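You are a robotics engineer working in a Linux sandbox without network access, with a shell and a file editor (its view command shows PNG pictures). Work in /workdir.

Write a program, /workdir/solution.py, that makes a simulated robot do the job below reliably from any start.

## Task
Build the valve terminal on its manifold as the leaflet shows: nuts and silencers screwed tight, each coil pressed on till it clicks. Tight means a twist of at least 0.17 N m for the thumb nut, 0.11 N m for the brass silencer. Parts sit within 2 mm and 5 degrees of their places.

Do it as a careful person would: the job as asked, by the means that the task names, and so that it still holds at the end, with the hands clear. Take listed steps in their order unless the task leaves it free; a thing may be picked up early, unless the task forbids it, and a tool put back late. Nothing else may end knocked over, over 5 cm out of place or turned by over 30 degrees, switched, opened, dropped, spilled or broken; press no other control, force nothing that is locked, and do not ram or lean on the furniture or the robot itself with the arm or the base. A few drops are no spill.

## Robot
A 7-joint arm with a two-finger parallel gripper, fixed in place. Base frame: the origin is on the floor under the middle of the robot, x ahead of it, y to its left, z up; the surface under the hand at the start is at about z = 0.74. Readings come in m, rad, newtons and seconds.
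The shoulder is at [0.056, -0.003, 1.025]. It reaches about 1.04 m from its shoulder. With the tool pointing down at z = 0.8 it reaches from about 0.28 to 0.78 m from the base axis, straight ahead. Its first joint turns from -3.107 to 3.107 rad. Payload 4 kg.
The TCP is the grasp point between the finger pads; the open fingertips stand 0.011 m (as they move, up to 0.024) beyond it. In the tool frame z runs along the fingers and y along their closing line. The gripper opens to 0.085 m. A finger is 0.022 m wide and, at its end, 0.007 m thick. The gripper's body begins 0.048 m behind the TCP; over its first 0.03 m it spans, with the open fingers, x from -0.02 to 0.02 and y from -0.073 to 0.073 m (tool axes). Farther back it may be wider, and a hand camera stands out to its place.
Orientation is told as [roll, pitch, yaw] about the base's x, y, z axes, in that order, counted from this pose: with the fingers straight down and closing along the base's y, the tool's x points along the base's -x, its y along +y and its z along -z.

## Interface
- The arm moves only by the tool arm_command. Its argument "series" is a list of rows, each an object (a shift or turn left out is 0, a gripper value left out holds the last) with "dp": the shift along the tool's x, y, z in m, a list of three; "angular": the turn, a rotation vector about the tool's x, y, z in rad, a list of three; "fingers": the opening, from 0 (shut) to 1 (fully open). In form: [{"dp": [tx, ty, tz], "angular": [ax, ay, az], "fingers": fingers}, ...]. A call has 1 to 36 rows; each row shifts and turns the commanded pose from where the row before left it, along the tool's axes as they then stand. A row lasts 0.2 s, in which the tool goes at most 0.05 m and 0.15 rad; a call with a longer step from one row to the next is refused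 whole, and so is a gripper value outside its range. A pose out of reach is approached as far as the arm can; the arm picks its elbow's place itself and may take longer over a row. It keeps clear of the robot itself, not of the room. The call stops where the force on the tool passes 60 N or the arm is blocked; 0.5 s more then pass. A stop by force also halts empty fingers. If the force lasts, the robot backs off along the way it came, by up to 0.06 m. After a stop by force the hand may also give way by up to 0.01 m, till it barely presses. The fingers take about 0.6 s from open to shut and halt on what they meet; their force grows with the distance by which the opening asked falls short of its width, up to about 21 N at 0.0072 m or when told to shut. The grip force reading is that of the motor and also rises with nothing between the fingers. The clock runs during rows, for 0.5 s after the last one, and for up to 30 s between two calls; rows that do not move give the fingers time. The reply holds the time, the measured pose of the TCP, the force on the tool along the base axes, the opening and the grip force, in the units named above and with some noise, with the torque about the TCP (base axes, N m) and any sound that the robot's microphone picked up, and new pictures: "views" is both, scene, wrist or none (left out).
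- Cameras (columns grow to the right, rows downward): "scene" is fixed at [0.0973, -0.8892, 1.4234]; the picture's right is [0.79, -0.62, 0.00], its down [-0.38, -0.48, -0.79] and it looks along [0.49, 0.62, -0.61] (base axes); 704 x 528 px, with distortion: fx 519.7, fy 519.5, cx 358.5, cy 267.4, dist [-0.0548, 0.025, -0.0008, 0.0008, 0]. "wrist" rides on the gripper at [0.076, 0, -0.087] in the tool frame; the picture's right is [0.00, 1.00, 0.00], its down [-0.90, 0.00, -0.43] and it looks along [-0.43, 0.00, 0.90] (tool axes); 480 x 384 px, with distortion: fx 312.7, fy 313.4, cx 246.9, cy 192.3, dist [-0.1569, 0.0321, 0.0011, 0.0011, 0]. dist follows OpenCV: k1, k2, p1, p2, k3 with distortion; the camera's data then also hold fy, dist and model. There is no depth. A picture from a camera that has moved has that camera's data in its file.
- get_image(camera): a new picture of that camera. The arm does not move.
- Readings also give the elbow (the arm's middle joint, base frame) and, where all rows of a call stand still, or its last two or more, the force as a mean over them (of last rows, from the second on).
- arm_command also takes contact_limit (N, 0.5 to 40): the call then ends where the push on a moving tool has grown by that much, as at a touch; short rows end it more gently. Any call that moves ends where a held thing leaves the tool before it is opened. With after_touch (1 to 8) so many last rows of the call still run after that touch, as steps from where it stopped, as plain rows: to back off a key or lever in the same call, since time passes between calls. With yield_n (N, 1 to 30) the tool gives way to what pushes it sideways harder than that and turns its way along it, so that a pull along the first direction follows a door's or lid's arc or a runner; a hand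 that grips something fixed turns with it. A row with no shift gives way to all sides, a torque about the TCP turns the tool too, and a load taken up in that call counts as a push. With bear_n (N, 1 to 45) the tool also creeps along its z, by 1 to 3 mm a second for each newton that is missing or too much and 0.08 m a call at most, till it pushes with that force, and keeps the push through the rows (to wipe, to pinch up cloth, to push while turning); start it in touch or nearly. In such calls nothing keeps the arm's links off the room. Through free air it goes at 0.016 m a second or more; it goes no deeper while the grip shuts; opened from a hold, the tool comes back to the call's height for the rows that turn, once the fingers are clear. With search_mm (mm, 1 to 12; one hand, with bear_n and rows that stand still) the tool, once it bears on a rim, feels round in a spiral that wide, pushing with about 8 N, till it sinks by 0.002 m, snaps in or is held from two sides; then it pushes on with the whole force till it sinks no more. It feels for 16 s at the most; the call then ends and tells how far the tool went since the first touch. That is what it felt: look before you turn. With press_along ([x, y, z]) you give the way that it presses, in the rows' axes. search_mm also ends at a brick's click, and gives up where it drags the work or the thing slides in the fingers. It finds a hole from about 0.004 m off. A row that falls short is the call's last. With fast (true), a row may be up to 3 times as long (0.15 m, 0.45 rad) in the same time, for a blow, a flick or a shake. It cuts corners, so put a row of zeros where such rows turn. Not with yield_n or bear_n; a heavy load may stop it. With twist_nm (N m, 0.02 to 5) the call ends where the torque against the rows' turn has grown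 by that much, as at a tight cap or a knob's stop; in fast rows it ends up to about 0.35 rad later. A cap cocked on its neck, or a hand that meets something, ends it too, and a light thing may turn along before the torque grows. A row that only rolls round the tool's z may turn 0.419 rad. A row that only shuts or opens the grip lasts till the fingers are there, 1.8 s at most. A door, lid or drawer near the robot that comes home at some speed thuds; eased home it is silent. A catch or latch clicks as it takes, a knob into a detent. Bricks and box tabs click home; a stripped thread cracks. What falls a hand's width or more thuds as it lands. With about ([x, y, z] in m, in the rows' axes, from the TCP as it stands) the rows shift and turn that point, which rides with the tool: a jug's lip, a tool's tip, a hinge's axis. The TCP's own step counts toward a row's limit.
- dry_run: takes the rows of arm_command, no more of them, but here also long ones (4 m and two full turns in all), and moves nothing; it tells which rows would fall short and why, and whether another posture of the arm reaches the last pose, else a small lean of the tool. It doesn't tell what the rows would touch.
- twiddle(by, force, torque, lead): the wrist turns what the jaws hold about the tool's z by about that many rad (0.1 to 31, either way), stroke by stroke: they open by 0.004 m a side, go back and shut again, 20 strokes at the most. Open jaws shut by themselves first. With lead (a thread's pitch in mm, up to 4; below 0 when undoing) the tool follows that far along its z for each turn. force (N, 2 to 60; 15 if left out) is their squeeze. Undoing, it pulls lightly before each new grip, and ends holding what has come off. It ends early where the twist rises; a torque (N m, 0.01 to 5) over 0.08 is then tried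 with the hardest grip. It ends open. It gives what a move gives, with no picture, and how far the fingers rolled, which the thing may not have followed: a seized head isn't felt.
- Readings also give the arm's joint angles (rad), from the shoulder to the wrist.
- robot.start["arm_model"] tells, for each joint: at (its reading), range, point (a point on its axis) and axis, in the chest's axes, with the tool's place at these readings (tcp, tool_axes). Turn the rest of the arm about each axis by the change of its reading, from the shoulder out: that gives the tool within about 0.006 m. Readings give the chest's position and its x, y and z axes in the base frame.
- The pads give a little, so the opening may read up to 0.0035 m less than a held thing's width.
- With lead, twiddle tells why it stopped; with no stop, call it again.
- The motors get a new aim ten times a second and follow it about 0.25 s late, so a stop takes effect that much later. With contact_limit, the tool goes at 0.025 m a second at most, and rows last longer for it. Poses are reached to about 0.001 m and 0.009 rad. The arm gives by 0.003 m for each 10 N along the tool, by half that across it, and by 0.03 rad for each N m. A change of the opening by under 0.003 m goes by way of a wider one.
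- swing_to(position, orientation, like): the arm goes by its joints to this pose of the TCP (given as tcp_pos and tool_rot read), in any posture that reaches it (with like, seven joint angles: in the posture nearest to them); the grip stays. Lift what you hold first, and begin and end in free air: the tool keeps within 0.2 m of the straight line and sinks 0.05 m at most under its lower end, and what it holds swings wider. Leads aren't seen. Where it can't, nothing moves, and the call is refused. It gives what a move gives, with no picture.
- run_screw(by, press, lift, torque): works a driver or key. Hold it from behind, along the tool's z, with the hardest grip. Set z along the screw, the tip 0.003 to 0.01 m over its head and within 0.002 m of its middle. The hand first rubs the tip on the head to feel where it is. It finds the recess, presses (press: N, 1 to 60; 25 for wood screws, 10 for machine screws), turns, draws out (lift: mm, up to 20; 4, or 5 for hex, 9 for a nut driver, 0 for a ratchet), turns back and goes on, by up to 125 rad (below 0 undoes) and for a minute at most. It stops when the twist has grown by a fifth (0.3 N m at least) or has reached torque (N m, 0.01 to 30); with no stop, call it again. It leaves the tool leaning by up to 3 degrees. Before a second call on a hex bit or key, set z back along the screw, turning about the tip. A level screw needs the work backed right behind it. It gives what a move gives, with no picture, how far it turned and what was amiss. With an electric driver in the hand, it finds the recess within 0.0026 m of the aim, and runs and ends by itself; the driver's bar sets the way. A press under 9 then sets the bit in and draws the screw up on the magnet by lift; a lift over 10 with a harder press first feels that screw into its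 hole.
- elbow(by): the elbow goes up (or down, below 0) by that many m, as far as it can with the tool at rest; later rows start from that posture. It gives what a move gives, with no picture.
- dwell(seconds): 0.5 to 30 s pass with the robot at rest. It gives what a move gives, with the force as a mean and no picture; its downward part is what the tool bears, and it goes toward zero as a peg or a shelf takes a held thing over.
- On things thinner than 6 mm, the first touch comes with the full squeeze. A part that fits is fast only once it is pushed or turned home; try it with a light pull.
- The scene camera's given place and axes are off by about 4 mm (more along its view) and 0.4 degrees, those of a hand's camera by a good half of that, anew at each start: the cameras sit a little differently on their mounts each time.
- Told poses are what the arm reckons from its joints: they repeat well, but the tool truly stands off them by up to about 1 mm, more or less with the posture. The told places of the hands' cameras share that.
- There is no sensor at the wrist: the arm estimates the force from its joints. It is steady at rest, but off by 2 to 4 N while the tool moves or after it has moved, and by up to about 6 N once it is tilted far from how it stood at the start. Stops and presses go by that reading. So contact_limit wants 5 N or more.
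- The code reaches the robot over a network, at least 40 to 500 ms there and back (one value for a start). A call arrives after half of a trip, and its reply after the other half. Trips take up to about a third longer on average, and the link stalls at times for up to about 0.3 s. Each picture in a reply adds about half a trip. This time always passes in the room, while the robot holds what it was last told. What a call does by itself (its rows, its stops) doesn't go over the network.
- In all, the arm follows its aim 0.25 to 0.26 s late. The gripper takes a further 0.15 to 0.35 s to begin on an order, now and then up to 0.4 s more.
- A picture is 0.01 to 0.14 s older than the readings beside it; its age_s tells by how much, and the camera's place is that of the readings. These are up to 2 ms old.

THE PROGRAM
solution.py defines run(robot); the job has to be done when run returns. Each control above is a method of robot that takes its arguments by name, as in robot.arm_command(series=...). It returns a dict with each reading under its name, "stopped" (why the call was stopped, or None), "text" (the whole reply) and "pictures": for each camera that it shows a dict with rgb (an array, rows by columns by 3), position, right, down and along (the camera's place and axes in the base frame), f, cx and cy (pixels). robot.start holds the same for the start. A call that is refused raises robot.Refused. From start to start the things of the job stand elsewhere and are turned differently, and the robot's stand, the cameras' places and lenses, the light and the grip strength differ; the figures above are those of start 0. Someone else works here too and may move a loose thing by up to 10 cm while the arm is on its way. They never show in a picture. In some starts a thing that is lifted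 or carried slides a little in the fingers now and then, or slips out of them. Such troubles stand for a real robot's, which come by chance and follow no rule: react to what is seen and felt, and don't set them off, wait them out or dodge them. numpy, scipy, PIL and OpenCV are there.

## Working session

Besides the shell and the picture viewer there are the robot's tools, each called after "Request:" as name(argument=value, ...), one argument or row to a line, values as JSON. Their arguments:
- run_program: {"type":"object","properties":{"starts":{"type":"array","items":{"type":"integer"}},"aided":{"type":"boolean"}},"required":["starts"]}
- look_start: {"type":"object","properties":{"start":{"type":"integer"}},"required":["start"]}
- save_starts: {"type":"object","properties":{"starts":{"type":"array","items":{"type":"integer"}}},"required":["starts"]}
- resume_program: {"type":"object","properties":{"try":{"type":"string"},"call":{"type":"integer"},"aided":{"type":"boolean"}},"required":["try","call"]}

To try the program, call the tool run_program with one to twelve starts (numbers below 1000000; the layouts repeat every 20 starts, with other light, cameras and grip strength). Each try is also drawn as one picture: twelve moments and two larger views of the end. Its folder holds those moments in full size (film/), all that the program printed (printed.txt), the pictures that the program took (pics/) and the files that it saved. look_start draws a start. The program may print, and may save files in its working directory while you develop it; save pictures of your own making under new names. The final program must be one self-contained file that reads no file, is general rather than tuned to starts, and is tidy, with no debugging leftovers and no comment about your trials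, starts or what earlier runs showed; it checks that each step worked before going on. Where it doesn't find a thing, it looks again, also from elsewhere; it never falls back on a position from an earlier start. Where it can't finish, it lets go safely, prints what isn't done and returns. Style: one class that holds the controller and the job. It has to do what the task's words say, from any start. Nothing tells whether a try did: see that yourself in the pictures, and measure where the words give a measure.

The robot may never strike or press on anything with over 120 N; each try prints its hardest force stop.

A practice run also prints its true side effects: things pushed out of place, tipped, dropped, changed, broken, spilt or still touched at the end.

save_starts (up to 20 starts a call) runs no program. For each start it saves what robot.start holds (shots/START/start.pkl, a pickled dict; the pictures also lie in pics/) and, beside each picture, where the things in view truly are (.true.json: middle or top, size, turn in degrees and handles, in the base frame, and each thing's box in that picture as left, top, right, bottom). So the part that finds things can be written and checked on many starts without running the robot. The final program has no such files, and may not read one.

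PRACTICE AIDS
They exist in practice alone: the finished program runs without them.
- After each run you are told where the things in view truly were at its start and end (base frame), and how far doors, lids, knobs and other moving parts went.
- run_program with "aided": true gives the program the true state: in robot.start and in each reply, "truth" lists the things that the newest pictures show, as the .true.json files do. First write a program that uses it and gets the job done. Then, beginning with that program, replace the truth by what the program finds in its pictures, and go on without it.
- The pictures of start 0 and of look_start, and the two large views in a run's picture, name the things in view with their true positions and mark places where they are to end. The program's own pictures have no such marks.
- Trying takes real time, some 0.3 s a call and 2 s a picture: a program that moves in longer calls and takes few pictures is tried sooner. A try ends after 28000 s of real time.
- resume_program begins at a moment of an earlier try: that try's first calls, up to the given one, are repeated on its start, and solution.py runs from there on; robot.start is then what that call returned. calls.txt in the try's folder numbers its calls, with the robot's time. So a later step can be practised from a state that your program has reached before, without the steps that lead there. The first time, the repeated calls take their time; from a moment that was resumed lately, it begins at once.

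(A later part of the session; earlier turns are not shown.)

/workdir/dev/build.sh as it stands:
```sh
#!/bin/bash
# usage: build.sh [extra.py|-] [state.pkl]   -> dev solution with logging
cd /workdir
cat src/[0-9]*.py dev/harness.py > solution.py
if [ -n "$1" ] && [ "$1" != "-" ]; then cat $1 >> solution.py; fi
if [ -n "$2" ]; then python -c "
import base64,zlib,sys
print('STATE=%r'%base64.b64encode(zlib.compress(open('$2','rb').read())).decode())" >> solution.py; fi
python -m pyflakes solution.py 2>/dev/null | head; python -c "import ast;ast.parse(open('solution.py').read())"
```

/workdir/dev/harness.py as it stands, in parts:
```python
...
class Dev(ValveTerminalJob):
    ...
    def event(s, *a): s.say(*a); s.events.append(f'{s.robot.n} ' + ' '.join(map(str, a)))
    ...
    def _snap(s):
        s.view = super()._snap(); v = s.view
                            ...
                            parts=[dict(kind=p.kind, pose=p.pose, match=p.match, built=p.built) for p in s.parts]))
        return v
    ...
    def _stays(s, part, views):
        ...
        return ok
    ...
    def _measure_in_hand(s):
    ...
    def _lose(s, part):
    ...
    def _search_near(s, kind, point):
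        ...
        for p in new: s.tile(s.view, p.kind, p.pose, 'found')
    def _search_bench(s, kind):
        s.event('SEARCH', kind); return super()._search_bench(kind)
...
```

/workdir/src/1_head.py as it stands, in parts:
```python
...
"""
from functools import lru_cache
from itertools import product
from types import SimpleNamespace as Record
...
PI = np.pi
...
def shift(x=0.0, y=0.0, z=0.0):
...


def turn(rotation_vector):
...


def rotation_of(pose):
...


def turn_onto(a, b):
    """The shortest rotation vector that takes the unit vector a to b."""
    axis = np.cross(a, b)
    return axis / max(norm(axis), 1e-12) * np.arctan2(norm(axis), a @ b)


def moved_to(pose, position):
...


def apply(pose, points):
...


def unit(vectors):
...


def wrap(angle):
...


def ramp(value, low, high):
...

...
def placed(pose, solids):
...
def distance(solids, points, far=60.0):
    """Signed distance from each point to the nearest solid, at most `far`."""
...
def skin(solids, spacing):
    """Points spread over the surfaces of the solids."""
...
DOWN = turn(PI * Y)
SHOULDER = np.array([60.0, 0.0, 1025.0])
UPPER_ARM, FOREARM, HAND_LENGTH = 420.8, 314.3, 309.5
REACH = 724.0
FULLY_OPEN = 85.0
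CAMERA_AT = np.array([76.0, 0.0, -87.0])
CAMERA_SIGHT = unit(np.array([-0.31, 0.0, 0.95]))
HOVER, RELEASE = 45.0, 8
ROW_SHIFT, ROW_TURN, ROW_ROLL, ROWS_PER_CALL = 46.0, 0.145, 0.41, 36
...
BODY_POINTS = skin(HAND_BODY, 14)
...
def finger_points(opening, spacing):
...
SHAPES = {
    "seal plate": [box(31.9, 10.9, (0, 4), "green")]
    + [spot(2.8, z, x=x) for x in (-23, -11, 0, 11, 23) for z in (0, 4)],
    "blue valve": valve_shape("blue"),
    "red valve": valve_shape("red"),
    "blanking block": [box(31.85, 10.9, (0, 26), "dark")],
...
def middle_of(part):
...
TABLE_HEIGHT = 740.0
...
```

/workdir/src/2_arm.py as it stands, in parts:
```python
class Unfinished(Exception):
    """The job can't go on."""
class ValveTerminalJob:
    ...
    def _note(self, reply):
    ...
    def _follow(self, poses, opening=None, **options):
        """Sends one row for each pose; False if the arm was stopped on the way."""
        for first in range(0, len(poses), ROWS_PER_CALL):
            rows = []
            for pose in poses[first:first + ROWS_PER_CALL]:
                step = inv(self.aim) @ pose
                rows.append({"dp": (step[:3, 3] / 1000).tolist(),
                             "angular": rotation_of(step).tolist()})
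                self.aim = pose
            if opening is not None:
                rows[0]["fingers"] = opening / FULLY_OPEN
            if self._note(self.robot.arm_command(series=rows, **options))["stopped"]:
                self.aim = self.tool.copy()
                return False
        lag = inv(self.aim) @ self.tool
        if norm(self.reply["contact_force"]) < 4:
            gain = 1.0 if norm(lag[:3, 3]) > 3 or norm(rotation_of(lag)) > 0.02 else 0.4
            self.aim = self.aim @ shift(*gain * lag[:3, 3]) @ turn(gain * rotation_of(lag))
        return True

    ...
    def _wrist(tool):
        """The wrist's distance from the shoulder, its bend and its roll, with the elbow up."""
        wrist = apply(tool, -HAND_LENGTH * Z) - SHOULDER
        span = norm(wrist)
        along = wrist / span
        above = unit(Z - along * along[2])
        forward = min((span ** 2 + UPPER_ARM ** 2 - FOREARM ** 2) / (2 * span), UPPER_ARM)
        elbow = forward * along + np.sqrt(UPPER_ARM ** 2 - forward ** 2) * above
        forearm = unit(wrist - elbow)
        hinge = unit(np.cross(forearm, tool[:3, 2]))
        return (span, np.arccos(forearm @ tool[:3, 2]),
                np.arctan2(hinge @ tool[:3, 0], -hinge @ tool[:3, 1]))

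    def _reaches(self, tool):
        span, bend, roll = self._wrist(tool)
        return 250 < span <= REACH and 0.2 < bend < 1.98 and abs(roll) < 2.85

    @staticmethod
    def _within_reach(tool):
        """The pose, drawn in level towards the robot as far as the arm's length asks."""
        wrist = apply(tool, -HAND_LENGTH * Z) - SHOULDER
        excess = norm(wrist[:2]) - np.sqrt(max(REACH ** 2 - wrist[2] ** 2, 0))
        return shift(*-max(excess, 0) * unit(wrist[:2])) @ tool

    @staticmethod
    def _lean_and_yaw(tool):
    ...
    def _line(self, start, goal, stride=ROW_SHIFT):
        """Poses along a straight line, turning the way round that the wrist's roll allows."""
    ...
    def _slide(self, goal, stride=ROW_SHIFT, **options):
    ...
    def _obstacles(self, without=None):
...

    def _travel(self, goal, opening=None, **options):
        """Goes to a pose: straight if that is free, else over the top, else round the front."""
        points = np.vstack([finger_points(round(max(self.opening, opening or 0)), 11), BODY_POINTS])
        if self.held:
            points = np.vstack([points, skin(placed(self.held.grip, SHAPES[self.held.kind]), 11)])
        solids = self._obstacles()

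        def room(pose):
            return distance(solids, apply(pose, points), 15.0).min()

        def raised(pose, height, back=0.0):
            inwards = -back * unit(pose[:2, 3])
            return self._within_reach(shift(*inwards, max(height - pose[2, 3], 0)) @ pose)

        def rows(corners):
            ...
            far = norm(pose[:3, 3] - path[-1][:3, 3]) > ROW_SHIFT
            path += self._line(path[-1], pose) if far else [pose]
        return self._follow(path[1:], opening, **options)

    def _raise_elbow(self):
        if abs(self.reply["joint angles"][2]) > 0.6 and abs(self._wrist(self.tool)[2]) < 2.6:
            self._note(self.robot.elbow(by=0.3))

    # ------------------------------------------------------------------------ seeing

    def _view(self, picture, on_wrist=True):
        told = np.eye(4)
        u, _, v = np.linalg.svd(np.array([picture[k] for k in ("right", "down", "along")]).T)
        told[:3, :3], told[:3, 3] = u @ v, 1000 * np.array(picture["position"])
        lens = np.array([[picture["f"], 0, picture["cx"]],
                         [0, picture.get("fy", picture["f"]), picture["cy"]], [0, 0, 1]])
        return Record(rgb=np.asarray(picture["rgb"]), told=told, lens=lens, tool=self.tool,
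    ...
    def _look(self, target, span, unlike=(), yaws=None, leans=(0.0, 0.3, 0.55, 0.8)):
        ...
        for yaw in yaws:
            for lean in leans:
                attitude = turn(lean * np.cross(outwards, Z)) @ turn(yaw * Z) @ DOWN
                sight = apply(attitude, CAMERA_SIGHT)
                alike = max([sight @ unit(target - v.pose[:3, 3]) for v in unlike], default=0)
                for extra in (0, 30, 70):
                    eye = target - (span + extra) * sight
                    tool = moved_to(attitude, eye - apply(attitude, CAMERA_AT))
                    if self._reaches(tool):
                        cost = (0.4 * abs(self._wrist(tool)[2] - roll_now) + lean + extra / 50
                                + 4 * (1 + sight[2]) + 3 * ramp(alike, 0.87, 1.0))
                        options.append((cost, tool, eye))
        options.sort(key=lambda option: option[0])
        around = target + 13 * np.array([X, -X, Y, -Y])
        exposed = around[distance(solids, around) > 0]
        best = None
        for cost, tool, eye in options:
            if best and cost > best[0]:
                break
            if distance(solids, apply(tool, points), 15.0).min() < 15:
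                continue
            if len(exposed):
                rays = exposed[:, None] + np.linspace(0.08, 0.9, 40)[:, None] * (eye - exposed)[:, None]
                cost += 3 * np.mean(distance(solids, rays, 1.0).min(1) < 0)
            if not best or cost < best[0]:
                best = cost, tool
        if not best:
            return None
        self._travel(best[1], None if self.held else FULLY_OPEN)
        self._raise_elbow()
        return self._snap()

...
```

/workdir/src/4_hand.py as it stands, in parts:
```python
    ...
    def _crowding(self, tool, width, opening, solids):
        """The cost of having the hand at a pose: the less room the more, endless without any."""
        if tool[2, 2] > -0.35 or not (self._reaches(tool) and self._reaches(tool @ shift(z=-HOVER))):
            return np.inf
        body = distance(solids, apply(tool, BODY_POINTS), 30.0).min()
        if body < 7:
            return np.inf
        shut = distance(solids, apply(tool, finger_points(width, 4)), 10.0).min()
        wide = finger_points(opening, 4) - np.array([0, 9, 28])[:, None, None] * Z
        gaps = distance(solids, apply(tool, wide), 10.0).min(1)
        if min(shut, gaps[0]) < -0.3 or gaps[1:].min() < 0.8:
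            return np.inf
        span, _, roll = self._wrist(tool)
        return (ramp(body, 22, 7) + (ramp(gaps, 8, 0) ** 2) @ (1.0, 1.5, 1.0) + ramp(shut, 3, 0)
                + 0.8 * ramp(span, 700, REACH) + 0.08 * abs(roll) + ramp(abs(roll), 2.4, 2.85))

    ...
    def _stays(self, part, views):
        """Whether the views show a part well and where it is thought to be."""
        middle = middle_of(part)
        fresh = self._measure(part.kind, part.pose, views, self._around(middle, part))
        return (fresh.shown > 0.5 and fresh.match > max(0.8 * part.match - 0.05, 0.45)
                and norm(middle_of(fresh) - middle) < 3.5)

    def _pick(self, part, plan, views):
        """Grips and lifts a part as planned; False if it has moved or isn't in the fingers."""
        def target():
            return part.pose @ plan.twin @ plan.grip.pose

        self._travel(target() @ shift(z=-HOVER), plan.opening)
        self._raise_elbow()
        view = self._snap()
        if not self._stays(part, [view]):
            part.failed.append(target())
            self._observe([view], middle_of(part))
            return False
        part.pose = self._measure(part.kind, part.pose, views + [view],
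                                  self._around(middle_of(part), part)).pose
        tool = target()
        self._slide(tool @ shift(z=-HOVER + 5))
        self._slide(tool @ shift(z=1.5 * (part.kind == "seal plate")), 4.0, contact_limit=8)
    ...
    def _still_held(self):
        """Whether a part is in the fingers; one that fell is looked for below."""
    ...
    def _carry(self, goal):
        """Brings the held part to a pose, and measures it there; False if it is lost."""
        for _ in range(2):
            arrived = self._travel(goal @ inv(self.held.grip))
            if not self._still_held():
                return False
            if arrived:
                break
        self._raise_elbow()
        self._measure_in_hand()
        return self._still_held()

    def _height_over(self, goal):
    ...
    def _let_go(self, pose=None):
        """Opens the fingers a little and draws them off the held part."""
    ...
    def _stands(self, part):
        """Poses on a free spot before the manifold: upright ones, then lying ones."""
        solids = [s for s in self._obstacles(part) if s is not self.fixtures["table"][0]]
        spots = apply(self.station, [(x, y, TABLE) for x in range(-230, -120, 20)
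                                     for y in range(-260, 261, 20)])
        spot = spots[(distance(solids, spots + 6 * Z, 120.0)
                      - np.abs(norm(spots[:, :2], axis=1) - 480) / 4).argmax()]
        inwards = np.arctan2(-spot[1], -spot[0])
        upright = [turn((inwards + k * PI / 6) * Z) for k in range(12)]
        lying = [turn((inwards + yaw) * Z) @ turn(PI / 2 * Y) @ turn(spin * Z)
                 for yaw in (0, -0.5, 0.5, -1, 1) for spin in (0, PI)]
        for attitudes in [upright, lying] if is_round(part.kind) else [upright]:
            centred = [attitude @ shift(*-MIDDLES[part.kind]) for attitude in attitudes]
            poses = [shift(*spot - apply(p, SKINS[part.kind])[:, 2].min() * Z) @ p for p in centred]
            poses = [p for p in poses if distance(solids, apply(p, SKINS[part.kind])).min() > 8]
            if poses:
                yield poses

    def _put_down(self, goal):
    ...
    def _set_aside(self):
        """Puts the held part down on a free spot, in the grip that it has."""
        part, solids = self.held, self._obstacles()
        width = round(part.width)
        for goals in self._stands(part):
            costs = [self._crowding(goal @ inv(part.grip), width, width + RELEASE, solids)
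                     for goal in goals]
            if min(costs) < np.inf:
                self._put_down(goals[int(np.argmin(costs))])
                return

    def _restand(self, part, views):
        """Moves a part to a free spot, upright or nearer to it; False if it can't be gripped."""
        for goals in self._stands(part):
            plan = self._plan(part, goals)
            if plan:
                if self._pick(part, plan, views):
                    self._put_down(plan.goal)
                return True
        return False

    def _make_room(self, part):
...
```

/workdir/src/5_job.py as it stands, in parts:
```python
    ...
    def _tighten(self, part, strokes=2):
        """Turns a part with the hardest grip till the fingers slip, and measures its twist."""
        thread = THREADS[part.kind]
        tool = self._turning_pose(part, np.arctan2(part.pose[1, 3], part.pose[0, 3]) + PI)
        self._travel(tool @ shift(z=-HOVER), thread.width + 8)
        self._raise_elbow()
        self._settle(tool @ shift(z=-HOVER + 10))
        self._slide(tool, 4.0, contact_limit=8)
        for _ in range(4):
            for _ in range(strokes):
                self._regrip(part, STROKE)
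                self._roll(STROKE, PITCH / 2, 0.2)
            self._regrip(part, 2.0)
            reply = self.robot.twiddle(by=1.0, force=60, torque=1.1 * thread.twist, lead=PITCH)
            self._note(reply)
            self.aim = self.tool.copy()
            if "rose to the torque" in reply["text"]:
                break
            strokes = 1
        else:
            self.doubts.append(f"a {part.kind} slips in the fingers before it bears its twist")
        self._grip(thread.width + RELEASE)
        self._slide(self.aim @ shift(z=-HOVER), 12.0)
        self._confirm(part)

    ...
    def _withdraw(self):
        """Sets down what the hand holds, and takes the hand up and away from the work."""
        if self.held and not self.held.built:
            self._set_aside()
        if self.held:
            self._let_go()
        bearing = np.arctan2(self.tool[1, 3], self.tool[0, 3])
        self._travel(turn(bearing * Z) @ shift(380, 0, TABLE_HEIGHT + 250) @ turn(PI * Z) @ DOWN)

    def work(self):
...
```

View /workdir/runs/018_start16/film.png

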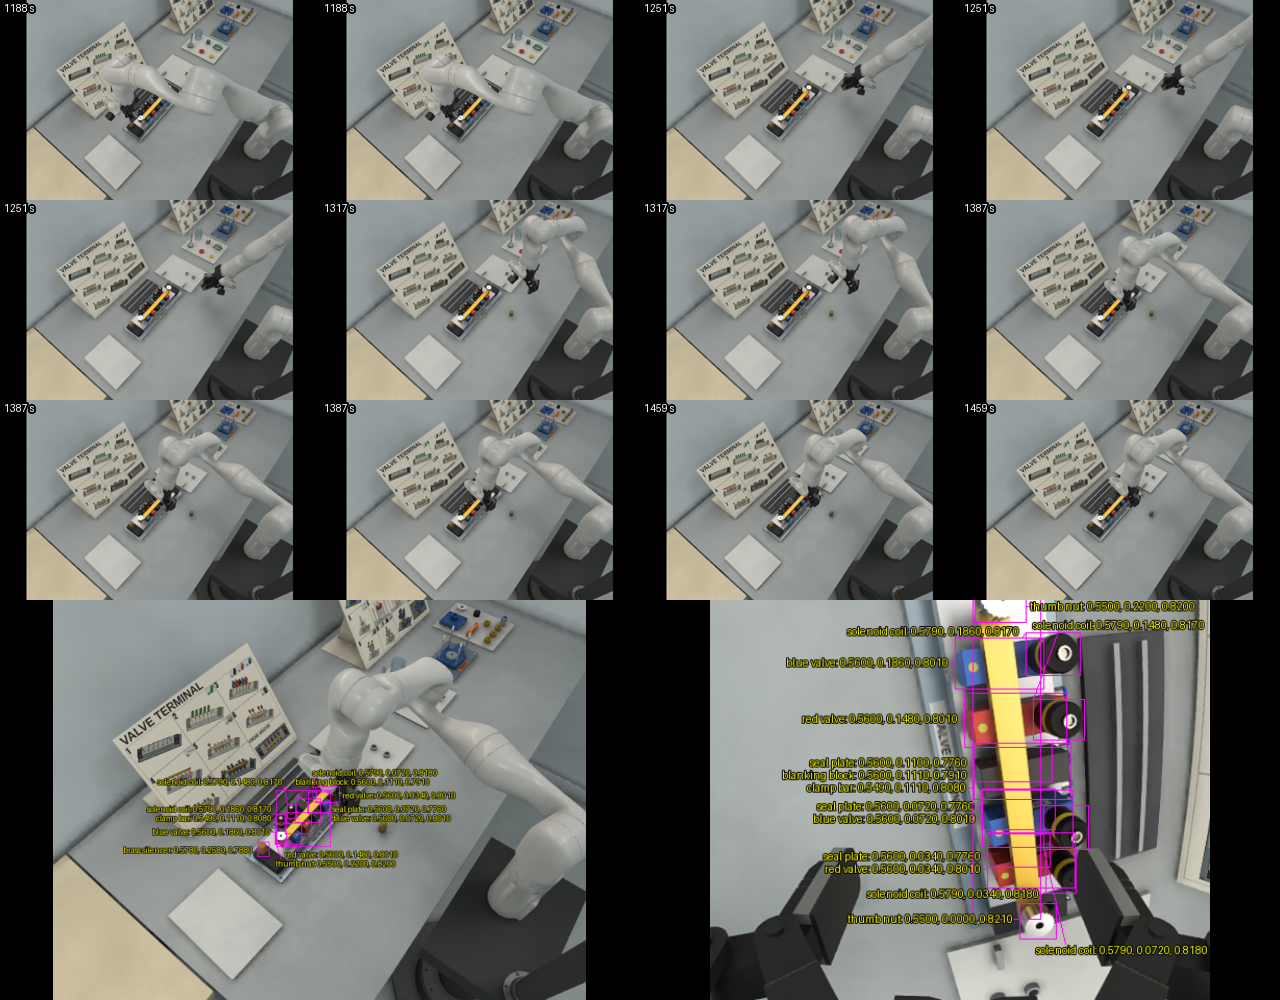

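```bash
cd /workdir; cp -r src dev/src_016; python - <<'EOF'
import re
def sub(path, old, new, count=1):
    s=open(path).read()
    assert s.count(old)>=1, (path, old)
    if count==1: assert s.count(old)==1, (path, old, s.count(old))
    open(path,'w').write(s.replace(old,new))
A='src/2_arm.py'; H='src/4_hand.py'; J='src/5_job.py'
sub('src/1_head.py','REACH = 724.0\n','NEAREST, REACH = 285.0, 724.0\n')
sub(A,'''        """The wrist's distance from the shoulder, its bend and its roll, with the elbow up."""''',
'''        """The wrist's distance from the shoulder and its three angles, with the elbow up."""''')
sub(A,'''        return (span, np.arccos(forearm @ tool[:3, 2]),
                np.arctan2(hinge @ tool[:3, 0], -hinge @ tool[:3, 1]))

    def _reaches(self, tool):
        span, bend, roll = self._wrist(tool)
        return 250 < span <= REACH and 0.2 < bend < 1.98 and abs(roll) < 2.85

    @staticmethod
    def _within_reach(tool):
        """The pose, drawn in level towards the robot as far as the arm's length asks."""
        wrist = apply(tool, -HAND_LENGTH * Z) - SHOULDER
        excess = norm(wrist[:2]) - np.sqrt(max(REACH ** 2 - wrist[2] ** 2, 0))
        return shift(*-max(excess, 0) * unit(wrist[:2])) @ tool
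''','''        return Record(span=span, swivel=angle_between(hinge, np.cross(Z, along)),
                      bend=angle_between(forearm, tool[:3, 2]),
                      roll=np.arctan2(hinge @ tool[:3, 0], -hinge @ tool[:3, 1]))

    def _reaches(self, tool):
        wrist = self._wrist(tool)
        return (NEAREST <= wrist.span <= REACH and wrist.swivel < 1.8 and 0.28 < wrist.bend < 1.98
                and abs(wrist.roll) < 2.85)

    @staticmethod
    def _within_reach(tool):
        """The pose, moved level towards the robot or away from it as the arm's length asks."""
        wrist = apply(tool, -HAND_LENGTH * Z) - SHOULDER
        limits = np.sqrt(np.maximum(np.array([NEAREST, REACH]) ** 2 - wrist[2] ** 2, 0))
        return shift(*np.clip(norm(wrist[:2]), *limits) * unit(wrist[:2]) - wrist[:2]) @ tool
''')
sub('src/1_head.py','''def turn_onto(a, b):
    """The shortest rotation vector that takes the unit vector a to b."""
    axis = np.cross(a, b)
    return axis / max(norm(axis), 1e-12) * np.arctan2(norm(axis), a @ b)
''','''def angle_between(a, b):
    return np.arctan2(norm(np.cross(a, b)), a @ b)


def turn_onto(a, b):
    """The shortest rotation vector that takes the direction a to b."""
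    return unit(np.cross(a, b)) * angle_between(a, b)
''')
for p in (A,H,J):
    s=open(p).read()
    s=re.sub(r'(self\._wrist\((?:[^()]|\([^()]*\))*\))\[2\]', r'\1.roll', s)
    open(p,'w').write(s)
s=open(A).read()
a=s.index('    def _travel(self'); b=s.index('    # ------------------------------------------------------------------------ seeing')
s=s[:a]+'''    def _route(self, goal, opening):
        """Rows to a pose: straight if that is free, else over the top, else round the front."""
        points = np.vstack([finger_points(round(max(self.opening, opening or 0)), 11), BODY_POINTS])
        if self.held:
            points = np.vstack([points, skin(placed(self.held.grip, SHAPES[self.held.kind]), 11)])
        solids = self._obstacles()

        def room(pose):
            return distance(solids, apply(pose, points), 15.0).min()

        def is_free(pose):
            wrist = self._wrist(pose)
            return wrist.bend >= least_bend and wrist.swivel < 1.9 and room(pose) >= least_room

        def raised(pose, height, back=0.0, upright=False):
            if upright:
                pose = moved_to(turn(-self._lean_and_yaw(pose)[0]) @ pose, pose[:3, 3])
            rise = max(TABLE_HEIGHT + height - pose[2, 3], 0)
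            return self._within_reach(shift(*-back * unit(pose[:2, 3]), rise) @ pose)

        least_room = min(14.0, room(self.aim) - 0.5, room(goal) - 0.5)
        least_bend = min(0.45, self._wrist(self.aim).bend - 0.03, self._wrist(goal).bend - 0.03)
        routes = [[goal]]
        for height, *middle in ((90,), (90, 0, True), (165, 0, True), (165, 100, True),
                                (220, 200, True)):
            routes.append([raised(self.aim, height), raised(self.aim, height, *middle),
                           raised(goal, height, *middle), raised(goal, height), goal])
        for corners in routes:
            poses = [self.aim]
            for corner in corners:
                if norm(corner - poses[-1]) > 1e-6 or corner is goal:
                    poses += [self._within_reach(p) for p in self._line(poses[-1], corner, 42)]
            if all(map(is_free, poses[1:-1] + [(a + b) / 2 for a, b in zip(poses, poses[1:])])):
                break
        path = [poses[0]]
        for pose in poses[1:]:
            far = norm(pose[:3, 3] - path[-1][:3, 3]) > ROW_SHIFT
            path += self._line(path[-1], pose) if far else [pose]
        return path[1:]

    def _travel(self, goal, opening=None):
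        """Goes to a pose through free air, in the arm's usual posture; False if it can't."""
        for attempt in range(2):
            if attempt:
                self._go_home()
            arrived = self._follow(self._route(goal, opening), opening)
            _, _, elbow_swing, _, _, wrist_bend, _ = self.reply["joint angles"]
            if arrived and wrist_bend > 0:
                if abs(elbow_swing) > 0.6 and abs(self._wrist(self.tool).roll) < 2.6:
                    self._note(self.robot.elbow(by=0.3))
                return True
        return False

    def _go_home(self):
        """Lifts the hand clear and swings it to the bench's front, elbow up and wrist mid-way."""
        self.aim = self.tool.copy()
        self._follow([self._within_reach(shift(z=rise) @ self.tool)
                      for rise in np.arange(0, max(HOME[2] - self.tool[2, 3], 1), 25.0)])
        bearing = float(np.arctan2(self.tool[1, 3], self.tool[0, 3]))
        with suppress(self.robot.Refused):
            self._note(self.robot.swing_to(
                position=(apply(turn(bearing * Z), HOME) / 1000).tolist(),
                orientation=[0, 0, wrap(bearing + PI)], like=[bearing, 0.3, 0, 1.5, 0, 1.3, 0]))
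        self.aim = self.tool.copy()

'''+s[b:]
open(A,'w').write(s)
sub(A,'''        """Sends one row for each pose; False if the arm was stopped on the way."""''','''        """Sends one row for each pose; False if the arm was stopped or fell short."""''')
sub(A,'''            if self._note(self.robot.arm_command(series=rows, **options))["stopped"]:
                self.aim = self.tool.copy()
                return False
        lag = inv(self.aim) @ self.tool
        if norm''','''            stopped = self._note(self.robot.arm_command(series=rows, **options))["stopped"]
            lag = inv(self.aim) @ self.tool
            if stopped or norm(lag[:3, 3]) > 15 or norm(rotation_of(lag)) > 0.15:
                self.aim = self.tool.copy()
                return False
        if norm''')
sub(A,'''        self._travel(best[1], None if self.held else FULLY_OPEN)
        self._raise_elbow()
''','''        self._travel(best[1], FULLY_OPEN)
''')
sub(A,'''                    if self._reaches(tool):
                        cost = (0.4 * abs(self._wrist(tool).roll - roll_now) + lean + extra / 50
                                + 4 * (1 + sight[2]) + 3 * ramp(alike, 0.87, 1.0))''','''                    if self._reaches(tool):
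                        wrist = self._wrist(tool)
                        cost = (0.4 * abs(wrist.roll - roll_now) + 2 * ramp(wrist.bend, 0.6, 0.3)
                                + lean + extra / 50 + 4 * (1 + sight[2]) + 3 * ramp(alike, 0.87, 1))''')
sub('src/1_head.py','from functools import lru_cache\n','from contextlib import suppress\nfrom functools import lru_cache\n')
sub('src/1_head.py','FULLY_OPEN = 85.0\n','HOME = np.array([440.0, 0.0, 1050.0])\nFULLY_OPEN = 85.0\n')
sub(H,'''        span, _, roll = self._wrist(tool)
        return (ramp(body, 22, 7) + (ramp(gaps, 8, 0) ** 2) @ (1.0, 1.5, 1.0) + ramp(shut, 3, 0)
                + 0.8 * ramp(span, 700, REACH) + 0.08 * abs(roll) + ramp(abs(roll), 2.4, 2.85))''',
'''        wrist = self._wrist(tool)
        return (ramp(body, 22, 7) + (ramp(gaps, 8, 0) ** 2) @ (1.0, 1.5, 1.0) + ramp(shut, 3, 0)
                + 0.8 * ramp(wrist.span, 700, REACH) + ramp(wrist.swivel, 0.8, 1.8)
                + ramp(wrist.bend, 0.5, 0.28) + 0.08 * abs(wrist.roll)
                + ramp(abs(wrist.roll), 2.4, 2.85))''')
sub(H,'''        return (fresh.shown > 0.5 and fresh.match''','''        return (fresh.shown > (0.3 if part.kind == "clamp bar" else 0.5) and fresh.match''')
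sub(H,'''        self._travel(target() @ shift(z=-HOVER), plan.opening)
        self._raise_elbow()
        view = self._snap()
        if not self._stays(part, [view]):''','''        arrived = self._travel(target() @ shift(z=-HOVER), plan.opening)
        view = self._snap()
        if not (arrived and self._stays(part, [view])):''')
sub(H,'''        """Brings the held part to a pose, and measures it there; False if it is lost."""
        for _ in range(2):
            arrived = self._travel(goal @ inv(self.held.grip))
            if not self._still_held():
                return False
            if arrived:
                break
        self._raise_elbow()
        self._measure_in_hand()
        return self._still_held()
''','''        """Brings the held part to a pose and measures it there; False if it doesn't get there."""
        arrived = self._travel(goal @ inv(self.held.grip))
        if self._still_held() and arrived:
            self._measure_in_hand()
        return self._still_held() and arrived
''')
sub(H,'''        spot = spots[(distance(solids, spots + 6 * Z, 120.0)
                      - np.abs(norm(spots[:, :2], axis=1) - 480) / 4).argmax()]''','''        here = self.tool[:3, 3] if part is self.held else middle_of(part)
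        spot = spots[(distance(solids, spots + 6 * Z, 100.0) - norm(spots - here, axis=1) / 20
                      - np.abs(norm(spots[:, :2], axis=1) - 500) / 4).argmax()]''')
sub(H,'''        """Puts the held part down on a free spot, in the grip that it has."""
        part, solids = self.held, self._obstacles()
        width = round(part.width)
        for goals in self._stands(part):
            costs = [self._crowding(goal @ inv(part.grip), width, width + RELEASE, solids)
                     for goal in goals]
            if min(costs) < np.inf:
                self._put_down(goals[int(np.argmin(costs))])
                return
''','''        """Puts the held part down on a free spot, in the grip that it has."""
        part, solids = self.held, self._obstacles()
        width = round(part.width)
        options = [(self._crowding(goal @ inv(part.grip), width, width + RELEASE, solids), goal)
                   for goals in self._stands(part) for goal in goals]
        for cost, goal in sorted(options, key=lambda option: option[0] - 9 * option[1][2, 2])[:3]:
            if self.held and cost < np.inf:
                self._put_down(goal)
        if self.held:
            self._drop_off()

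    def _drop_off(self):
        """Sets the held part down in front of the manifold, whichever way up it is."""
        spot = next(self._stands(self.held))[0][:3, 3]
        self._travel(moved_to(turn(np.arctan2(-spot[1], -spot[0]) * Z) @ DOWN, spot + 90 * Z))
        self._slide(shift(z=-80) @ self.aim, 4.0, contact_limit=6)
        if self._still_held():
            self._lose(self._let_go())
''')
sub(H,'''                    self._put_down(plan.goal)
                return True''','''                    self._put_down(plan.goal)
                if self.held:
                    self._set_aside()
                return True''')
sub(J,'''            if self.held:
                self._set_aside()
        raise Unfinished(f"no {kind} would go onto its seat")''','''            if self.held:
                self._set_aside()
                self._search_near(kind, seat[:3, 3])
        raise Unfinished(f"no {kind} would go onto its seat")''')
sub(J,'''        self._travel(tool @ shift(z=-HOVER), thread.width + 8)
        self._raise_elbow()
''','''        if not self._travel(tool @ shift(z=-HOVER), thread.width + 8):
            raise Unfinished(f"the arm doesn't get to the {part.kind}")
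''')
sub(J,'''        bearing = np.arctan2(self.tool[1, 3], self.tool[0, 3])
        self._travel(turn(bearing * Z) @ shift(380, 0, TABLE_HEIGHT + 250) @ turn(PI * Z) @ DOWN)
''','''        self._go_home()
''')
EOF
grep -n "_raise_elbow\|_wrist(" src/*.py dev/harness.py dev/plan1.py; cat dev/plan1.py
```

```text
src/2_arm.py:56:    def _wrist(tool):
src/2_arm.py:71:        wrist = self._wrist(tool)
src/2_arm.py:99:            rolls = [self._wrist(between(s, spin)).roll for s in np.linspace(0, 1, 9)]
src/2_arm.py:142:            wrist = self._wrist(pose)
src/2_arm.py:152:        least_bend = min(0.45, self._wrist(self.aim).bend - 0.03, self._wrist(goal).bend - 0.03)
src/2_arm.py:179:                if abs(elbow_swing) > 0.6 and abs(self._wrist(self.tool).roll) < 2.6:
src/2_arm.py:252:                        wrist = self._wrist(tool)
src/4_hand.py:16:        wrist = self._wrist(tool)
src/5_job.py:86:            self._roll(self._wrist(self.aim).roll + STROKE / 2, PITCH)
src/5_job.py:102:        self._roll(self._wrist(self.aim).roll - stroke / 2)
dev/plan1.py:12:        return f'[c{pl.cost:.1f} w{pl.grip.width}+{pl.opening-pl.grip.width} a{pl.grip.anchor[[0,2]].round()} p{np.degrees(np.arccos(-pl.grip.pose[2,2])):.0f} lean {np.degrees(np.arccos(-t[2,2])):.0f}>{np.degrees(np.arccos(-g[2,2])):.0f} j7 {j._wrist(t)[2]:.1f}>{j._wrist(g)[2]:.1f}]'
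from per1 import *
import sys
from multiprocessing import Pool
def one(s):
    j,V=setup(s); j.parts,j.fixtures=pickle.load(open(f'/tmp/map{s}.pkl','rb')); out=[f'== {s} {j.station[:3,3].round()}']
    if len(j.fixtures['leaflet'])==1: j.fixtures['leaflet']=S.placed(j.fixtures['leaflet'][0].pose@S.shift(-42,0,-152.5),S.LEAFLET)
    for p in j.parts: p.failed=[]; p.tries=0
    j.parts=[p for p in j.parts if p.match>S.FAIR_MATCH[p.kind]]
    steps=[('seal plate',j._seat(0,y,0)) for y in S.PLACES]+[(k,j._seat(0,y,4)) for y,k in zip(S.PLACES,S.VALVE_ORDER)]+[('clamp bar',j._seat(-10,0,30,np.pi/2))]+[('thumb nut',j._seat(x,y,38)) for x,y in S.STUDS]+[('solenoid coil',j._seat(19,y,30)) for y in S.PLACES if y]+[('brass silencer',j._seat(x,y,-8)) for x,y in S.PORTS]
    def d(pl,p):
        t=p.pose@pl.twin@pl.grip.pose; g=pl.goal@pl.grip.pose
        return f'[c{pl.cost:.1f} w{pl.grip.width}+{pl.opening-pl.grip.width} a{pl.grip.anchor[[0,2]].round()} p{np.degrees(np.arccos(-pl.grip.pose[2,2])):.0f} lean {np.degrees(np.arccos(-t[2,2])):.0f}>{np.degrees(np.arccos(-g[2,2])):.0f} j7 {j._wrist(t)[2]:.1f}>{j._wrist(g)[2]:.1f}]'
    for k,seat in steps:
        if not j._loose(k): out.append(k+' none'); continue
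        p=min(j._loose(k),key=lambda p:-p.pose[2,2]+np.linalg.norm(S.middle_of(p)-seat[:3,3])/1000); t0=time.time()
        line=f'{k[:6]} r{np.linalg.norm(p.pose[:2,3]):.0f} t{np.degrees(np.arccos(np.clip(p.pose[2,2],-1,1))):.0f} '; odd=False
        for it in range(4):
            pl=j._plan(p,S.twins(k,seat),True)
            if pl: line+=d(pl,p); odd|=pl.grip.cost>0.7 or pl.cost>5; break
            odd=True
            for goals in j._stands(p):
                pl=j._plan(p,goals)
                if pl: line+=' stage'+d(pl,p); p.pose=pl.goal; break
            else: line+=' STUCK'; break
        p.pose=seat; p.built=True
        if odd or len(sys.argv)==2: out.append(line+f' {time.time()-t0:.1f}s')
    return '\n'.join(out)
if __name__=='__main__':
    with Pool(2) as P:
        for o in P.imap(one,[int(a) for a in sys.argv[1:]] or sorted(RUNS)): print(o)
```

```bash
cd /workdir; sed -i 's/j._wrist(t)\[2\]/j._wrist(t).roll/; s/j._wrist(g)\[2\]:.1f}/j._wrist(g).roll:.1f} b{j._wrist(t).bend:.2f}>{j._wrist(g).bend:.2f} s{j._wrist(t).swivel:.1f}>{j._wrist(g).swivel:.1f}/' dev/plan1.py; python - <<'EOF'
s=open('/workdir/dev/harness.py').read()
s=s.replace("    def _search_bench(s, kind):","""    def _go_home(s):
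        s.event('HOME', np.round(s.reply['joint angles'], 1), s.reply['stopped'] or ''); return super()._go_home()
    def _set_aside(s):
        s.event('ASIDE', s.held.kind); return super()._set_aside()
    def _search_bench(s, kind):""")
open('/workdir/dev/harness.py','w').write(s)
EOF
dev/build.sh; ls /tmp/map*.pkl; cd dev; export OMP_NUM_THREADS=1 OPENBLAS_NUM_THREADS=1; timeout 550 python plan1.py 2>&1 | cut -c1-330
```

```text
/tmp/map0.pkl
/tmp/map1.pkl
/tmp/map10.pkl
/tmp/map11.pkl
/tmp/map13.pkl
/tmp/map14.pkl
/tmp/map16.pkl
/tmp/map2.pkl
/tmp/map3.pkl
/tmp/map6.pkl
/tmp/map9.pkl
== 0 [ 560. -191.  774.]
seal p r687 t0 [c3.9 w22+18 a[-14.   3.] p0 lean 0>0 j7 0.1>0.2 b1.09>0.82 s0.0>0.0] 0.2s
seal p r731 t0 [c3.8 w22+18 a[-14.   3.] p0 lean 0>0 j7 0.4>0.5 b1.26>0.95 s0.0>0.0] 1.0s
thumb  r947 t0  stage[c4.1 w24+18 a[ 6. 15.] p45 lean 45>45 j7 -2.3>-0.4 b0.36>1.44 s0.6>0.4][c0.5 w24+18 a[ 0. 10.] p0 lean 0>0 j7 0.1>-0.1 b0.55>0.86 s0.0>0.0] 5.6s
soleno r886 t0  stage[c1.4 w22+18 a[-1. 16.] p30 lean 30>30 j7 -2.2>0.0 b0.92>1.45 s0.5>0.0][c0.1 w22+18 a[-0. 16.] p0 lean 0>0 j7 0.1>0.4 b0.61>1.01 s0.0>0.0] 3.3s
brass  r864 t0  stage[c1.2 w20+18 a[-0. 28.] p30 lean 30>30 j7 2.1>0.0 b0.93>1.47 s0.5>0.0][c0.0 w20+18 a[-0. 28.] p0 lean 0>0 j7 0.1>0.1 b0.64>1.09 s0.0>0.0] 3.7s
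== 1 [560. 160. 774.]
seal p r735 t0 [c3.8 w22+18 a[-14.   3.] p0 lean 0>0 j7 -0.4>-0.4 b1.28>0.91 s0.0>0.0] 0.3s
seal p r691 t0 [c3.8 w22+18 a[-14.   3.] p0 lean 0>0 j7 -0.1>-0.2 b1.10>0.81 s0.0>0.0] 0.2s
blue v r818 t0 [c1.3 w64+18 a[-0. 14.] p30 lean 30>30 j7 -1.8>-1.0 b0.89>0.87 s0.6>0.7] 0.3s
red va r781 t15  stage[c1.9 w22+18 a[-0. 14.] p30 lean 25>30 j7 -2.3>-0.0 b0.95>1.47 s0.5>0.0][c0.2 w64+18 a[-0. 14.] p0 lean 0>0 j7 -1.7>1.4 b0.60>0.80 s0.0>0.0] 3.8s
clamp  r599 t0 [c3.8 w18+18 a[22.  4.] p0 lean 0>0 j7 0.1>1.3 b0.76>0.85 s0.0>0.0] 0.3s
soleno r522 t67  stage[c1.6 w22+18 a[-6. 14.] p15 lean 52>15 j7 2.6>-0.1 b1.34>1.06 s0.7>0.0][c0.2 w22+18 a[-0. 16.] p0 lean 0>0 j7 -0.1>0.9 b0.62>0.92 s0.0>0.0] 7.8s
== 2 [560. 161. 774.]
seal p r725 t0 [c3.8 w22+18 a[-14.   3.] p0 lean 0>0 j7 -0.4>-0.4 b1.23>0.91 s0.0>0.0] 0.4s
seal p r688 t0 [c3.8 w22+18 a[-14.   3.] p0 lean 0>0 j7 -0.1>-0.2 b1.09>0.81 s0.0>0.0] 0.3s
thumb  r443 t180  stage[c13.5 w24+7 a[0. 5.] p120 lean 60>30 j7 2.8>-0.0 b1.35>1.44 s0.7>0.0] stage[c3.2 w24+18 a[ 2. 12.] p90 lean 0>0 j7 -0.1>-0.1 b0.57>0.57 s0.0>0.0] stage[c3.2 w24+18 a[ 2. 12.] p90 lean 0>0 j7 -0.1>-0.1 b0.57>0.57 s0.0>0.0] stage[c3.2 w24+18 a[ 2. 12.] p90 lean 0>0 j7 -0.1>-0.1 b0.57>0.57 s0.0>0.0] 28.2s
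soleno r801 t0  stage[c0.7 w22+18 a[-1. 16.] p15 lean 15>15 j7 2.2>-0.1 b1.07>1.03 s0.2>0.0][c0.2 w22+18 a[-0. 16.] p0 lean 0>0 j7 -0.1>0.9 b0.60>0.92 s0.0>0.0] 1.5s
== 3 [560. 210. 774.]
seal p r750 t0 [c4.3 w22+18 a[-14.   3.] p0 lean 0>0 j7 -0.4>-0.5 b1.36>0.97 s0.0>0.0] 0.7s
seal p r767 t0 [c4.7 w22+18 a[-14.   3.] p0 lean 0>0 j7 2.7>-0.3 b1.32>0.83 s0.0>0.0] 0.5s
blue v r761 t0 [c1.7 w22+18 a[15. 14.] p15 lean 15>15 j7 -1.9>-0.4 b1.06>1.45 s0.3>0.1] 0.9s
blue v r905 t0  stage[c2.7 w64+18 a[ 0. 14.] p45 lean 45>45 j7 1.4>-2.7 b0.80>1.10 s0.9>0.7][c0.2 w64+18 a[-0. 14.] p0 lean 0>0 j7 -1.6>1.2 b0.50>0.84 s0.0>0.0] 7.8s
thumb  r738 t90  stage[c3.5 w24+18 a[ 2. 12.] p90 lean 0>0 j7 1.9>-0.1 b1.23>0.59 s0.0>0.0] stage[c3.2 w24+18 a[ 2. 12.] p90 lean 0>0 j7 -0.1>-0.1 b0.59>0.59 s0.0>0.0] stage[c3.2 w24+18 a[ 2. 12.] p90 lean 0>0 j7 -0.1>-0.1 b0.59>0.59 s0.0>0.0] stage[c3.2 w24+18 a[ 2. 12.] p90 lean 0>0 j7 -0.1>-0.1 b0.59>0.59 s0.0>0.0] 31.3s
soleno r813 t0  stage[c0.9 w22+18 a[-1. 16.] p15 lean 15>15 j7 -2.2>-0.1 b1.10>1.04 s0.2>0.0][c0.1 w22+18 a[-0. 16.] p0 lean 0>0 j7 -0.1>0.6 b0.61>1.03 s0.0>0.0] 2.5s
soleno r573 t68  stage[c2.7 w22+18 a[-6. 14.] p15 lean 53>15 j7 2.7>-0.1 b1.00>1.05 s1.2>0.0][c0.2 w22+18 a[-0. 16.] p0 lean 0>0 j7 -0.1>0.8 b0.61>0.94 s0.0>0.0] 10.4s
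brass  r329 t0  stage[c0.5 w20+18 a[-0. 28.] p15 lean 15>15 j7 0.0>-0.1 b0.67>1.06 s0.0>0.0][c0.0 w20+18 a[-0. 28.] p0 lean 0>0 j7 -0.1>-0.4 b0.64>0.85 s0.0>0.0] 2.2s
== 6 [560. 210. 774.]
seal p r745 t0 [c4.2 w22+18 a[-14.   3.] p0 lean 0>0 j7 -0.4>-0.5 b1.34>0.97 s0.0>0.0] 0.4s
seal p r694 t0 [c4.2 w22+18 a[-14.   3.] p0 lean 0>0 j7 -0.2>-0.3 b1.11>0.83 s0.0>0.0] 0.2s
blanki r894 t8  stage[c2.7 w64+18 a[ 0. 17.] p45 lean 43>45 j7 -1.2>-2.6 b0.67>1.17 s0.9>0.7][c0.2 w64+18 a[-0. 14.] p0 lean 0>0 j7 1.5>1.2 b0.58>0.87 s0.0>0.0] 5.1s
red va r794 t9  stage[c1.9 w22+18 a[-15.  14.] p15 lean 7>15 j7 0.1>-1.8 b1.22>0.52 s0.0>0.5][c0.1 w64+18 a[-0. 14.] p0 lean 0>0 j7 0.4>1.3 b0.60>0.82 s0.0>0.0] 3.9s
soleno r796 t0  stage[c0.7 w22+18 a[ 1. 16.] p15 lean 15>15 j7 -0.0>-1.8 b0.83>0.51 s0.0>0.5][c0.1 w22+18 a[-0. 16.] p0 lean 0>0 j7 -0.1>-0.3 b0.61>0.96 s0.0>0.0] 1.9s
soleno r738 t90  stage[c3.6 w22+18 a[ 2. 14.] p90 lean 15>0 j7 0.2>2.1 b1.34>0.60 s0.3>0.0] stage[c3.9 w22+18 a[ 2. 15.] p60 lean 30>60 j7 0.7>-2.7 b0.59>1.42 s1.1>0.8][c0.2 w22+18 a[-0. 16.] p0 lean 0>0 j7 -0.1>0.8 b0.61>0.94 s0.0>0.0] 16.9s
brass  r330 t0  stage[c0.5 w20+18 a[-0. 28.] p15 lean 15>15 j7 -0.0>-0.1 b0.68>1.06 s0.0>0.0][c0.0 w20+18 a[-0. 28.] p0 lean 0>0 j7 -0.1>-0.1 b0.64>1.12 s0.0>0.0] 1.9s
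== 9 [ 404. -459.  774.]
seal p r734 t0 [c4.0 w22+18 a[-14.   3.] p0 lean 0>0 j7 0.0>0.0 b1.34>0.95 s0.0>0.0] 0.2s
seal p r746 t0 [c5.0 w64+18 a[0. 3.] p0 lean 0>0 j7 -1.3>-1.3 b1.38>0.96 s0.0>0.0] 0.6s
blanki r888 t0  stage[c2.8 w22+18 a[-16.  14.] p30 lean 30>30 j7 2.0>0.0 b1.04>1.45 s0.5>0.0][c0.4 w64+18 a[-0. 14.] p0 lean 0>0 j7 -1.5>-1.4 b0.56>0.95 s0.0>0.0] 6.5s
thumb  r776 t0  stage[c0.9 w24+18 a[-1. 10.] p15 lean 15>15 j7 0.4>-2.1 b0.98>0.64 s0.1>0.4][c0.5 w24+18 a[ 0. 10.] p0 lean 0>0 j7 0.0>-0.0 b0.58>0.99 s0.0>0.0] 1.1s
soleno r831 t0  stage[c1.2 w22+18 a[-1. 16.] p30 lean 30>30 j7 2.0>0.1 b0.96>1.59 s0.5>0.0][c0.1 w22+18 a[-0. 16.] p0 lean 0>0 j7 0.1>0.2 b0.70>1.09 s0.0>0.0] 2.5s
== 10 [562. 110. 774.]
seal p r712 t0 [c3.6 w22+18 a[-14.   3.] p0 lean 0>0 j7 -0.3>-0.3 b1.18>0.87 s0.0>0.0] 0.2s
seal p r686 t0 [c4.0 w22+18 a[-14.   3.] p0 lean 0>0 j7 -0.0>-0.1 b1.08>0.80 s0.0>0.0] 0.1s
red va r586 t0 [c2.5 w22+18 a[ 0. 22.] p0 lean 0>0 j7 -1.3>-0.3 b0.82>0.86 s0.0>0.0] 1.0s
soleno r812 t0  stage[c0.7 w22+18 a[-1. 16.] p15 lean 15>15 j7 -2.2>-0.1 b1.09>1.04 s0.2>0.0][c0.2 w22+18 a[-0. 16.] p0 lean 0>0 j7 -0.1>1.0 b0.61>0.91 s0.0>0.0] 1.3s
== 11 [560. 210. 774.]
seal p r734 t0 [c3.9 w22+18 a[-14.   3.] p0 lean 0>0 j7 -0.3>-0.5 b1.28>0.97 s0.0>0.0] 0.4s
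seal p r700 t0 [c4.2 w22+18 a[-14.   3.] p0 lean 0>0 j7 -0.1>-0.3 b1.13>0.83 s0.0>0.0] 0.4s
blue v r627 t8 [c1.1 w22+18 a[15. 14.] p0 lean 8>0 j7 -1.3>-0.5 b0.82>1.00 s0.2>0.0] 0.8s
blue v r863 t11  stage[c2.4 w22+18 a[-16.  14.] p30 lean 20>30 j7 -0.5>2.4 b0.96>0.85 s0.1>0.7][c0.2 w64+18 a[-0. 14.] p0 lean 0>0 j7 -0.1>-1.9 b0.59>0.84 s0.0>0.0] 9.0s
red va r933 t0  stage[c4.8 w8+18 a[19. 38.] p45 lean 45>45 j7 2.0>0.5 b0.60>1.58 s0.8>0.5][c0.2 w64+18 a[-0. 14.] p0 lean 0>0 j7 1.0>1.3 b0.59>0.82 s0.0>0.0] 18.4s
thumb  r508 t90  stage[c9.5 w24+18 a[ 3. 14.] p60 lean 33>60 j7 -0.9>-2.7 b0.54>1.42 s1.6>0.8][c0.5 w24+18 a[ 0. 10.] p0 lean 0>0 j7 -0.1>-0.1 b0.59>1.06 s0.0>0.0] 5.6s
soleno r540 t90  stage[c4.5 w22+18 a[ 2. 15.] p60 lean 30>60 j7 0.6>-2.7 b0.45>1.42 s1.5>0.8][c0.1 w22+18 a[-0. 16.] p0 lean 0>0 j7 -0.1>0.6 b0.61>1.03 s0.0>0.0] 7.0s
soleno r526 t90  stage[c3.4 w22+18 a[-2. 14.] p90 lean 15>0 j7 -0.7>-0.1 b0.78>0.60 s0.3>0.0] stage[c3.2 w22+18 a[-2. 14.] p90 lean 0>0 j7 -0.1>-0.1 b0.60>0.60 s0.0>0.0] stage[c3.2 w22+18 a[-2. 14.] p90 lean 0>0 j7 -0.1>-0.1 b0.60>0.60 s0.0>0.0] stage[c3.2 w22+18 a[-2. 14.] p90 lean 0>0 j7 -0.1>-0.1 b0.60>0.60 s0.0>0.0] 28.7s
soleno r488 t90  stage[c3.2 w22+18 a[-2. 14.] p90 lean 0>0 j7 0.2>-0.1 b0.52>0.60 s0.0>0.0] stage[c3.2 w22+18 a[-2. 14.] p90 lean 0>0 j7 -0.1>-0.1 b0.60>0.60 s0.0>0.0] stage[c3.2 w22+18 a[-2. 14.] p90 lean 0>0 j7 -0.1>-0.1 b0.60>0.60 s0.0>0.0] stage[c3.2 w22+18 a[-2. 14.] p90 lean 0>0 j7 -0.1>-0.1 b0.60>0.60 s0.0>0.0] 29.4s
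brass  r781 t0  stage[c0.7 w20+18 a[ 0. 28.] p15 lean 15>15 j7 0.1>-1.8 b0.80>0.54 s0.0>0.5][c0.0 w20+18 a[-0. 28.] p0 lean 0>0 j7 -0.1>-0.4 b0.64>0.85 s0.0>0.0] 1.1s
== 13 [610. 110. 774.]
seal p r759 t0 [c4.6 w64+18 a[0. 3.] p0 lean 0>0 j7 1.3>1.2 b1.32>0.94 s0.0>0.0] 0.4s
seal p r734 t0 [c3.8 w22+18 a[-14.   3.] p0 lean 0>0 j7 -0.0>-0.1 b1.26>0.91 s0.0>0.0] 0.2s
blanki r901 t0  stage[c2.6 w22+18 a[18. 18.] p30 lean 30>30 j7 -0.3>2.4 b0.57>0.87 s0.1>0.7][c0.1 w64+18 a[-0. 14.] p0 lean 0>0 j7 -0.1>1.4 b0.60>0.92 s0.0>0.0] 3.3s
== 14 [610. 161. 774.]
seal p r772 t0 [c5.1 w22+18 a[14.  3.] p0 lean 0>0 j7 -0.4>2.7 b1.33>1.03 s0.0>0.0] 0.5s
seal p r788 t0 [c5.3 w22+18 a[-1.  6.] p15 lean 15>15 j7 2.6>-0.1 b0.88>1.36 s0.2>0.0] 0.3s
blanki r925 t4  stage[c2.5 w22+18 a[-16.  14.] p30 lean 31>30 j7 -2.4>0.3 b0.78>1.42 s0.3>0.2][c0.2 w64+18 a[-0. 14.] p0 lean 0>0 j7 -1.1>1.3 b0.58>0.95 s0.0>0.0] 5.7s
clamp  r648 t0 [c3.2 w18+12 a[0. 4.] p0 lean 0>0 j7 0.1>1.3 b0.93>0.97 s0.0>0.0] 0.3s
thumb  r900 t0  stage[c3.6 w24+18 a[-6. 15.] p45 lean 45>45 j7 1.5>-2.6 b0.83>1.14 s0.9>0.7][c0.5 w24+18 a[ 0. 10.] p0 lean 0>0 j7 -0.1>0.1 b0.59>1.10 s0.0>0.0] 4.6s
soleno r912 t0  stage[c1.3 w22+18 a[ 1. 16.] p30 lean 30>30 j7 0.1>2.4 b0.65>0.84 s0.1>0.7][c0.1 w22+18 a[-0. 16.] p0 lean 0>0 j7 -0.1>-0.2 b0.60>1.04 s0.0>0.0] 2.2s
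soleno r551 t90  stage[c3.2 w22+18 a[-2. 14.] p90 lean 0>0 j7 -0.1>-0.1 b0.65>0.60 s0.0>0.0] stage[c3.2 w22+18 a[-2. 14.] p90 lean 0>0 j7 -0.1>-0.1 b0.60>0.60 s0.0>0.0] stage[c3.2 w22+18 a[-2. 14.] p90 lean 0>0 j7 -0.1>-0.1 b0.60>0.60 s0.0>0.0] stage[c3.2 w22+18 a[-2. 14.] p90 lean 0>0 j7 -0.1>-0.1 b0.60>0.60 s0.0>0.0] 30.2s
== 16 [559. 111. 774.]
seal p r700 t0 [c4.0 w22+18 a[-14.   3.] p0 lean 0>0 j7 -0.3>-0.4 b1.13>0.86 s0.0>0.0] 0.3s
seal p r679 t0 [c3.6 w22+18 a[-14.   3.] p0 lean 0>0 j7 -0.0>-0.1 b1.06>0.79 s0.0>0.0] 0.2s
thumb  r787 t0  stage[c0.9 w24+18 a[ 1. 10.] p15 lean 15>15 j7 -1.8>-0.1 b1.16>1.02 s0.3>0.0][c0.5 w24+18 a[ 0. 10.] p0 lean 0>0 j7 -0.1>-0.0 b0.59>0.85 s0.0>0.0] 1.0s
soleno r864 t0  stage[c1.8 w22+18 a[-1. 16.] p30 lean 30>30 j7 -2.0>-0.0 b0.90>1.45 s0.5>0.0][c0.2 w22+18 a[-0. 16.] p0 lean 0>0 j7 -0.1>1.0 b0.61>0.90 s0.0>0.0] 2.6s
brass  r485 t90  stage[c6.8 w20+18 a[ 3. 29.] p60 lean 33>60 j7 -0.7>-2.7 b0.56>1.43 s1.7>0.8][c0.0 w20+18 a[-0. 28.] p0 lean 0>0 j7 -0.1>-0.2 b0.64>0.84 s0.0>0.0] 4.6s
```

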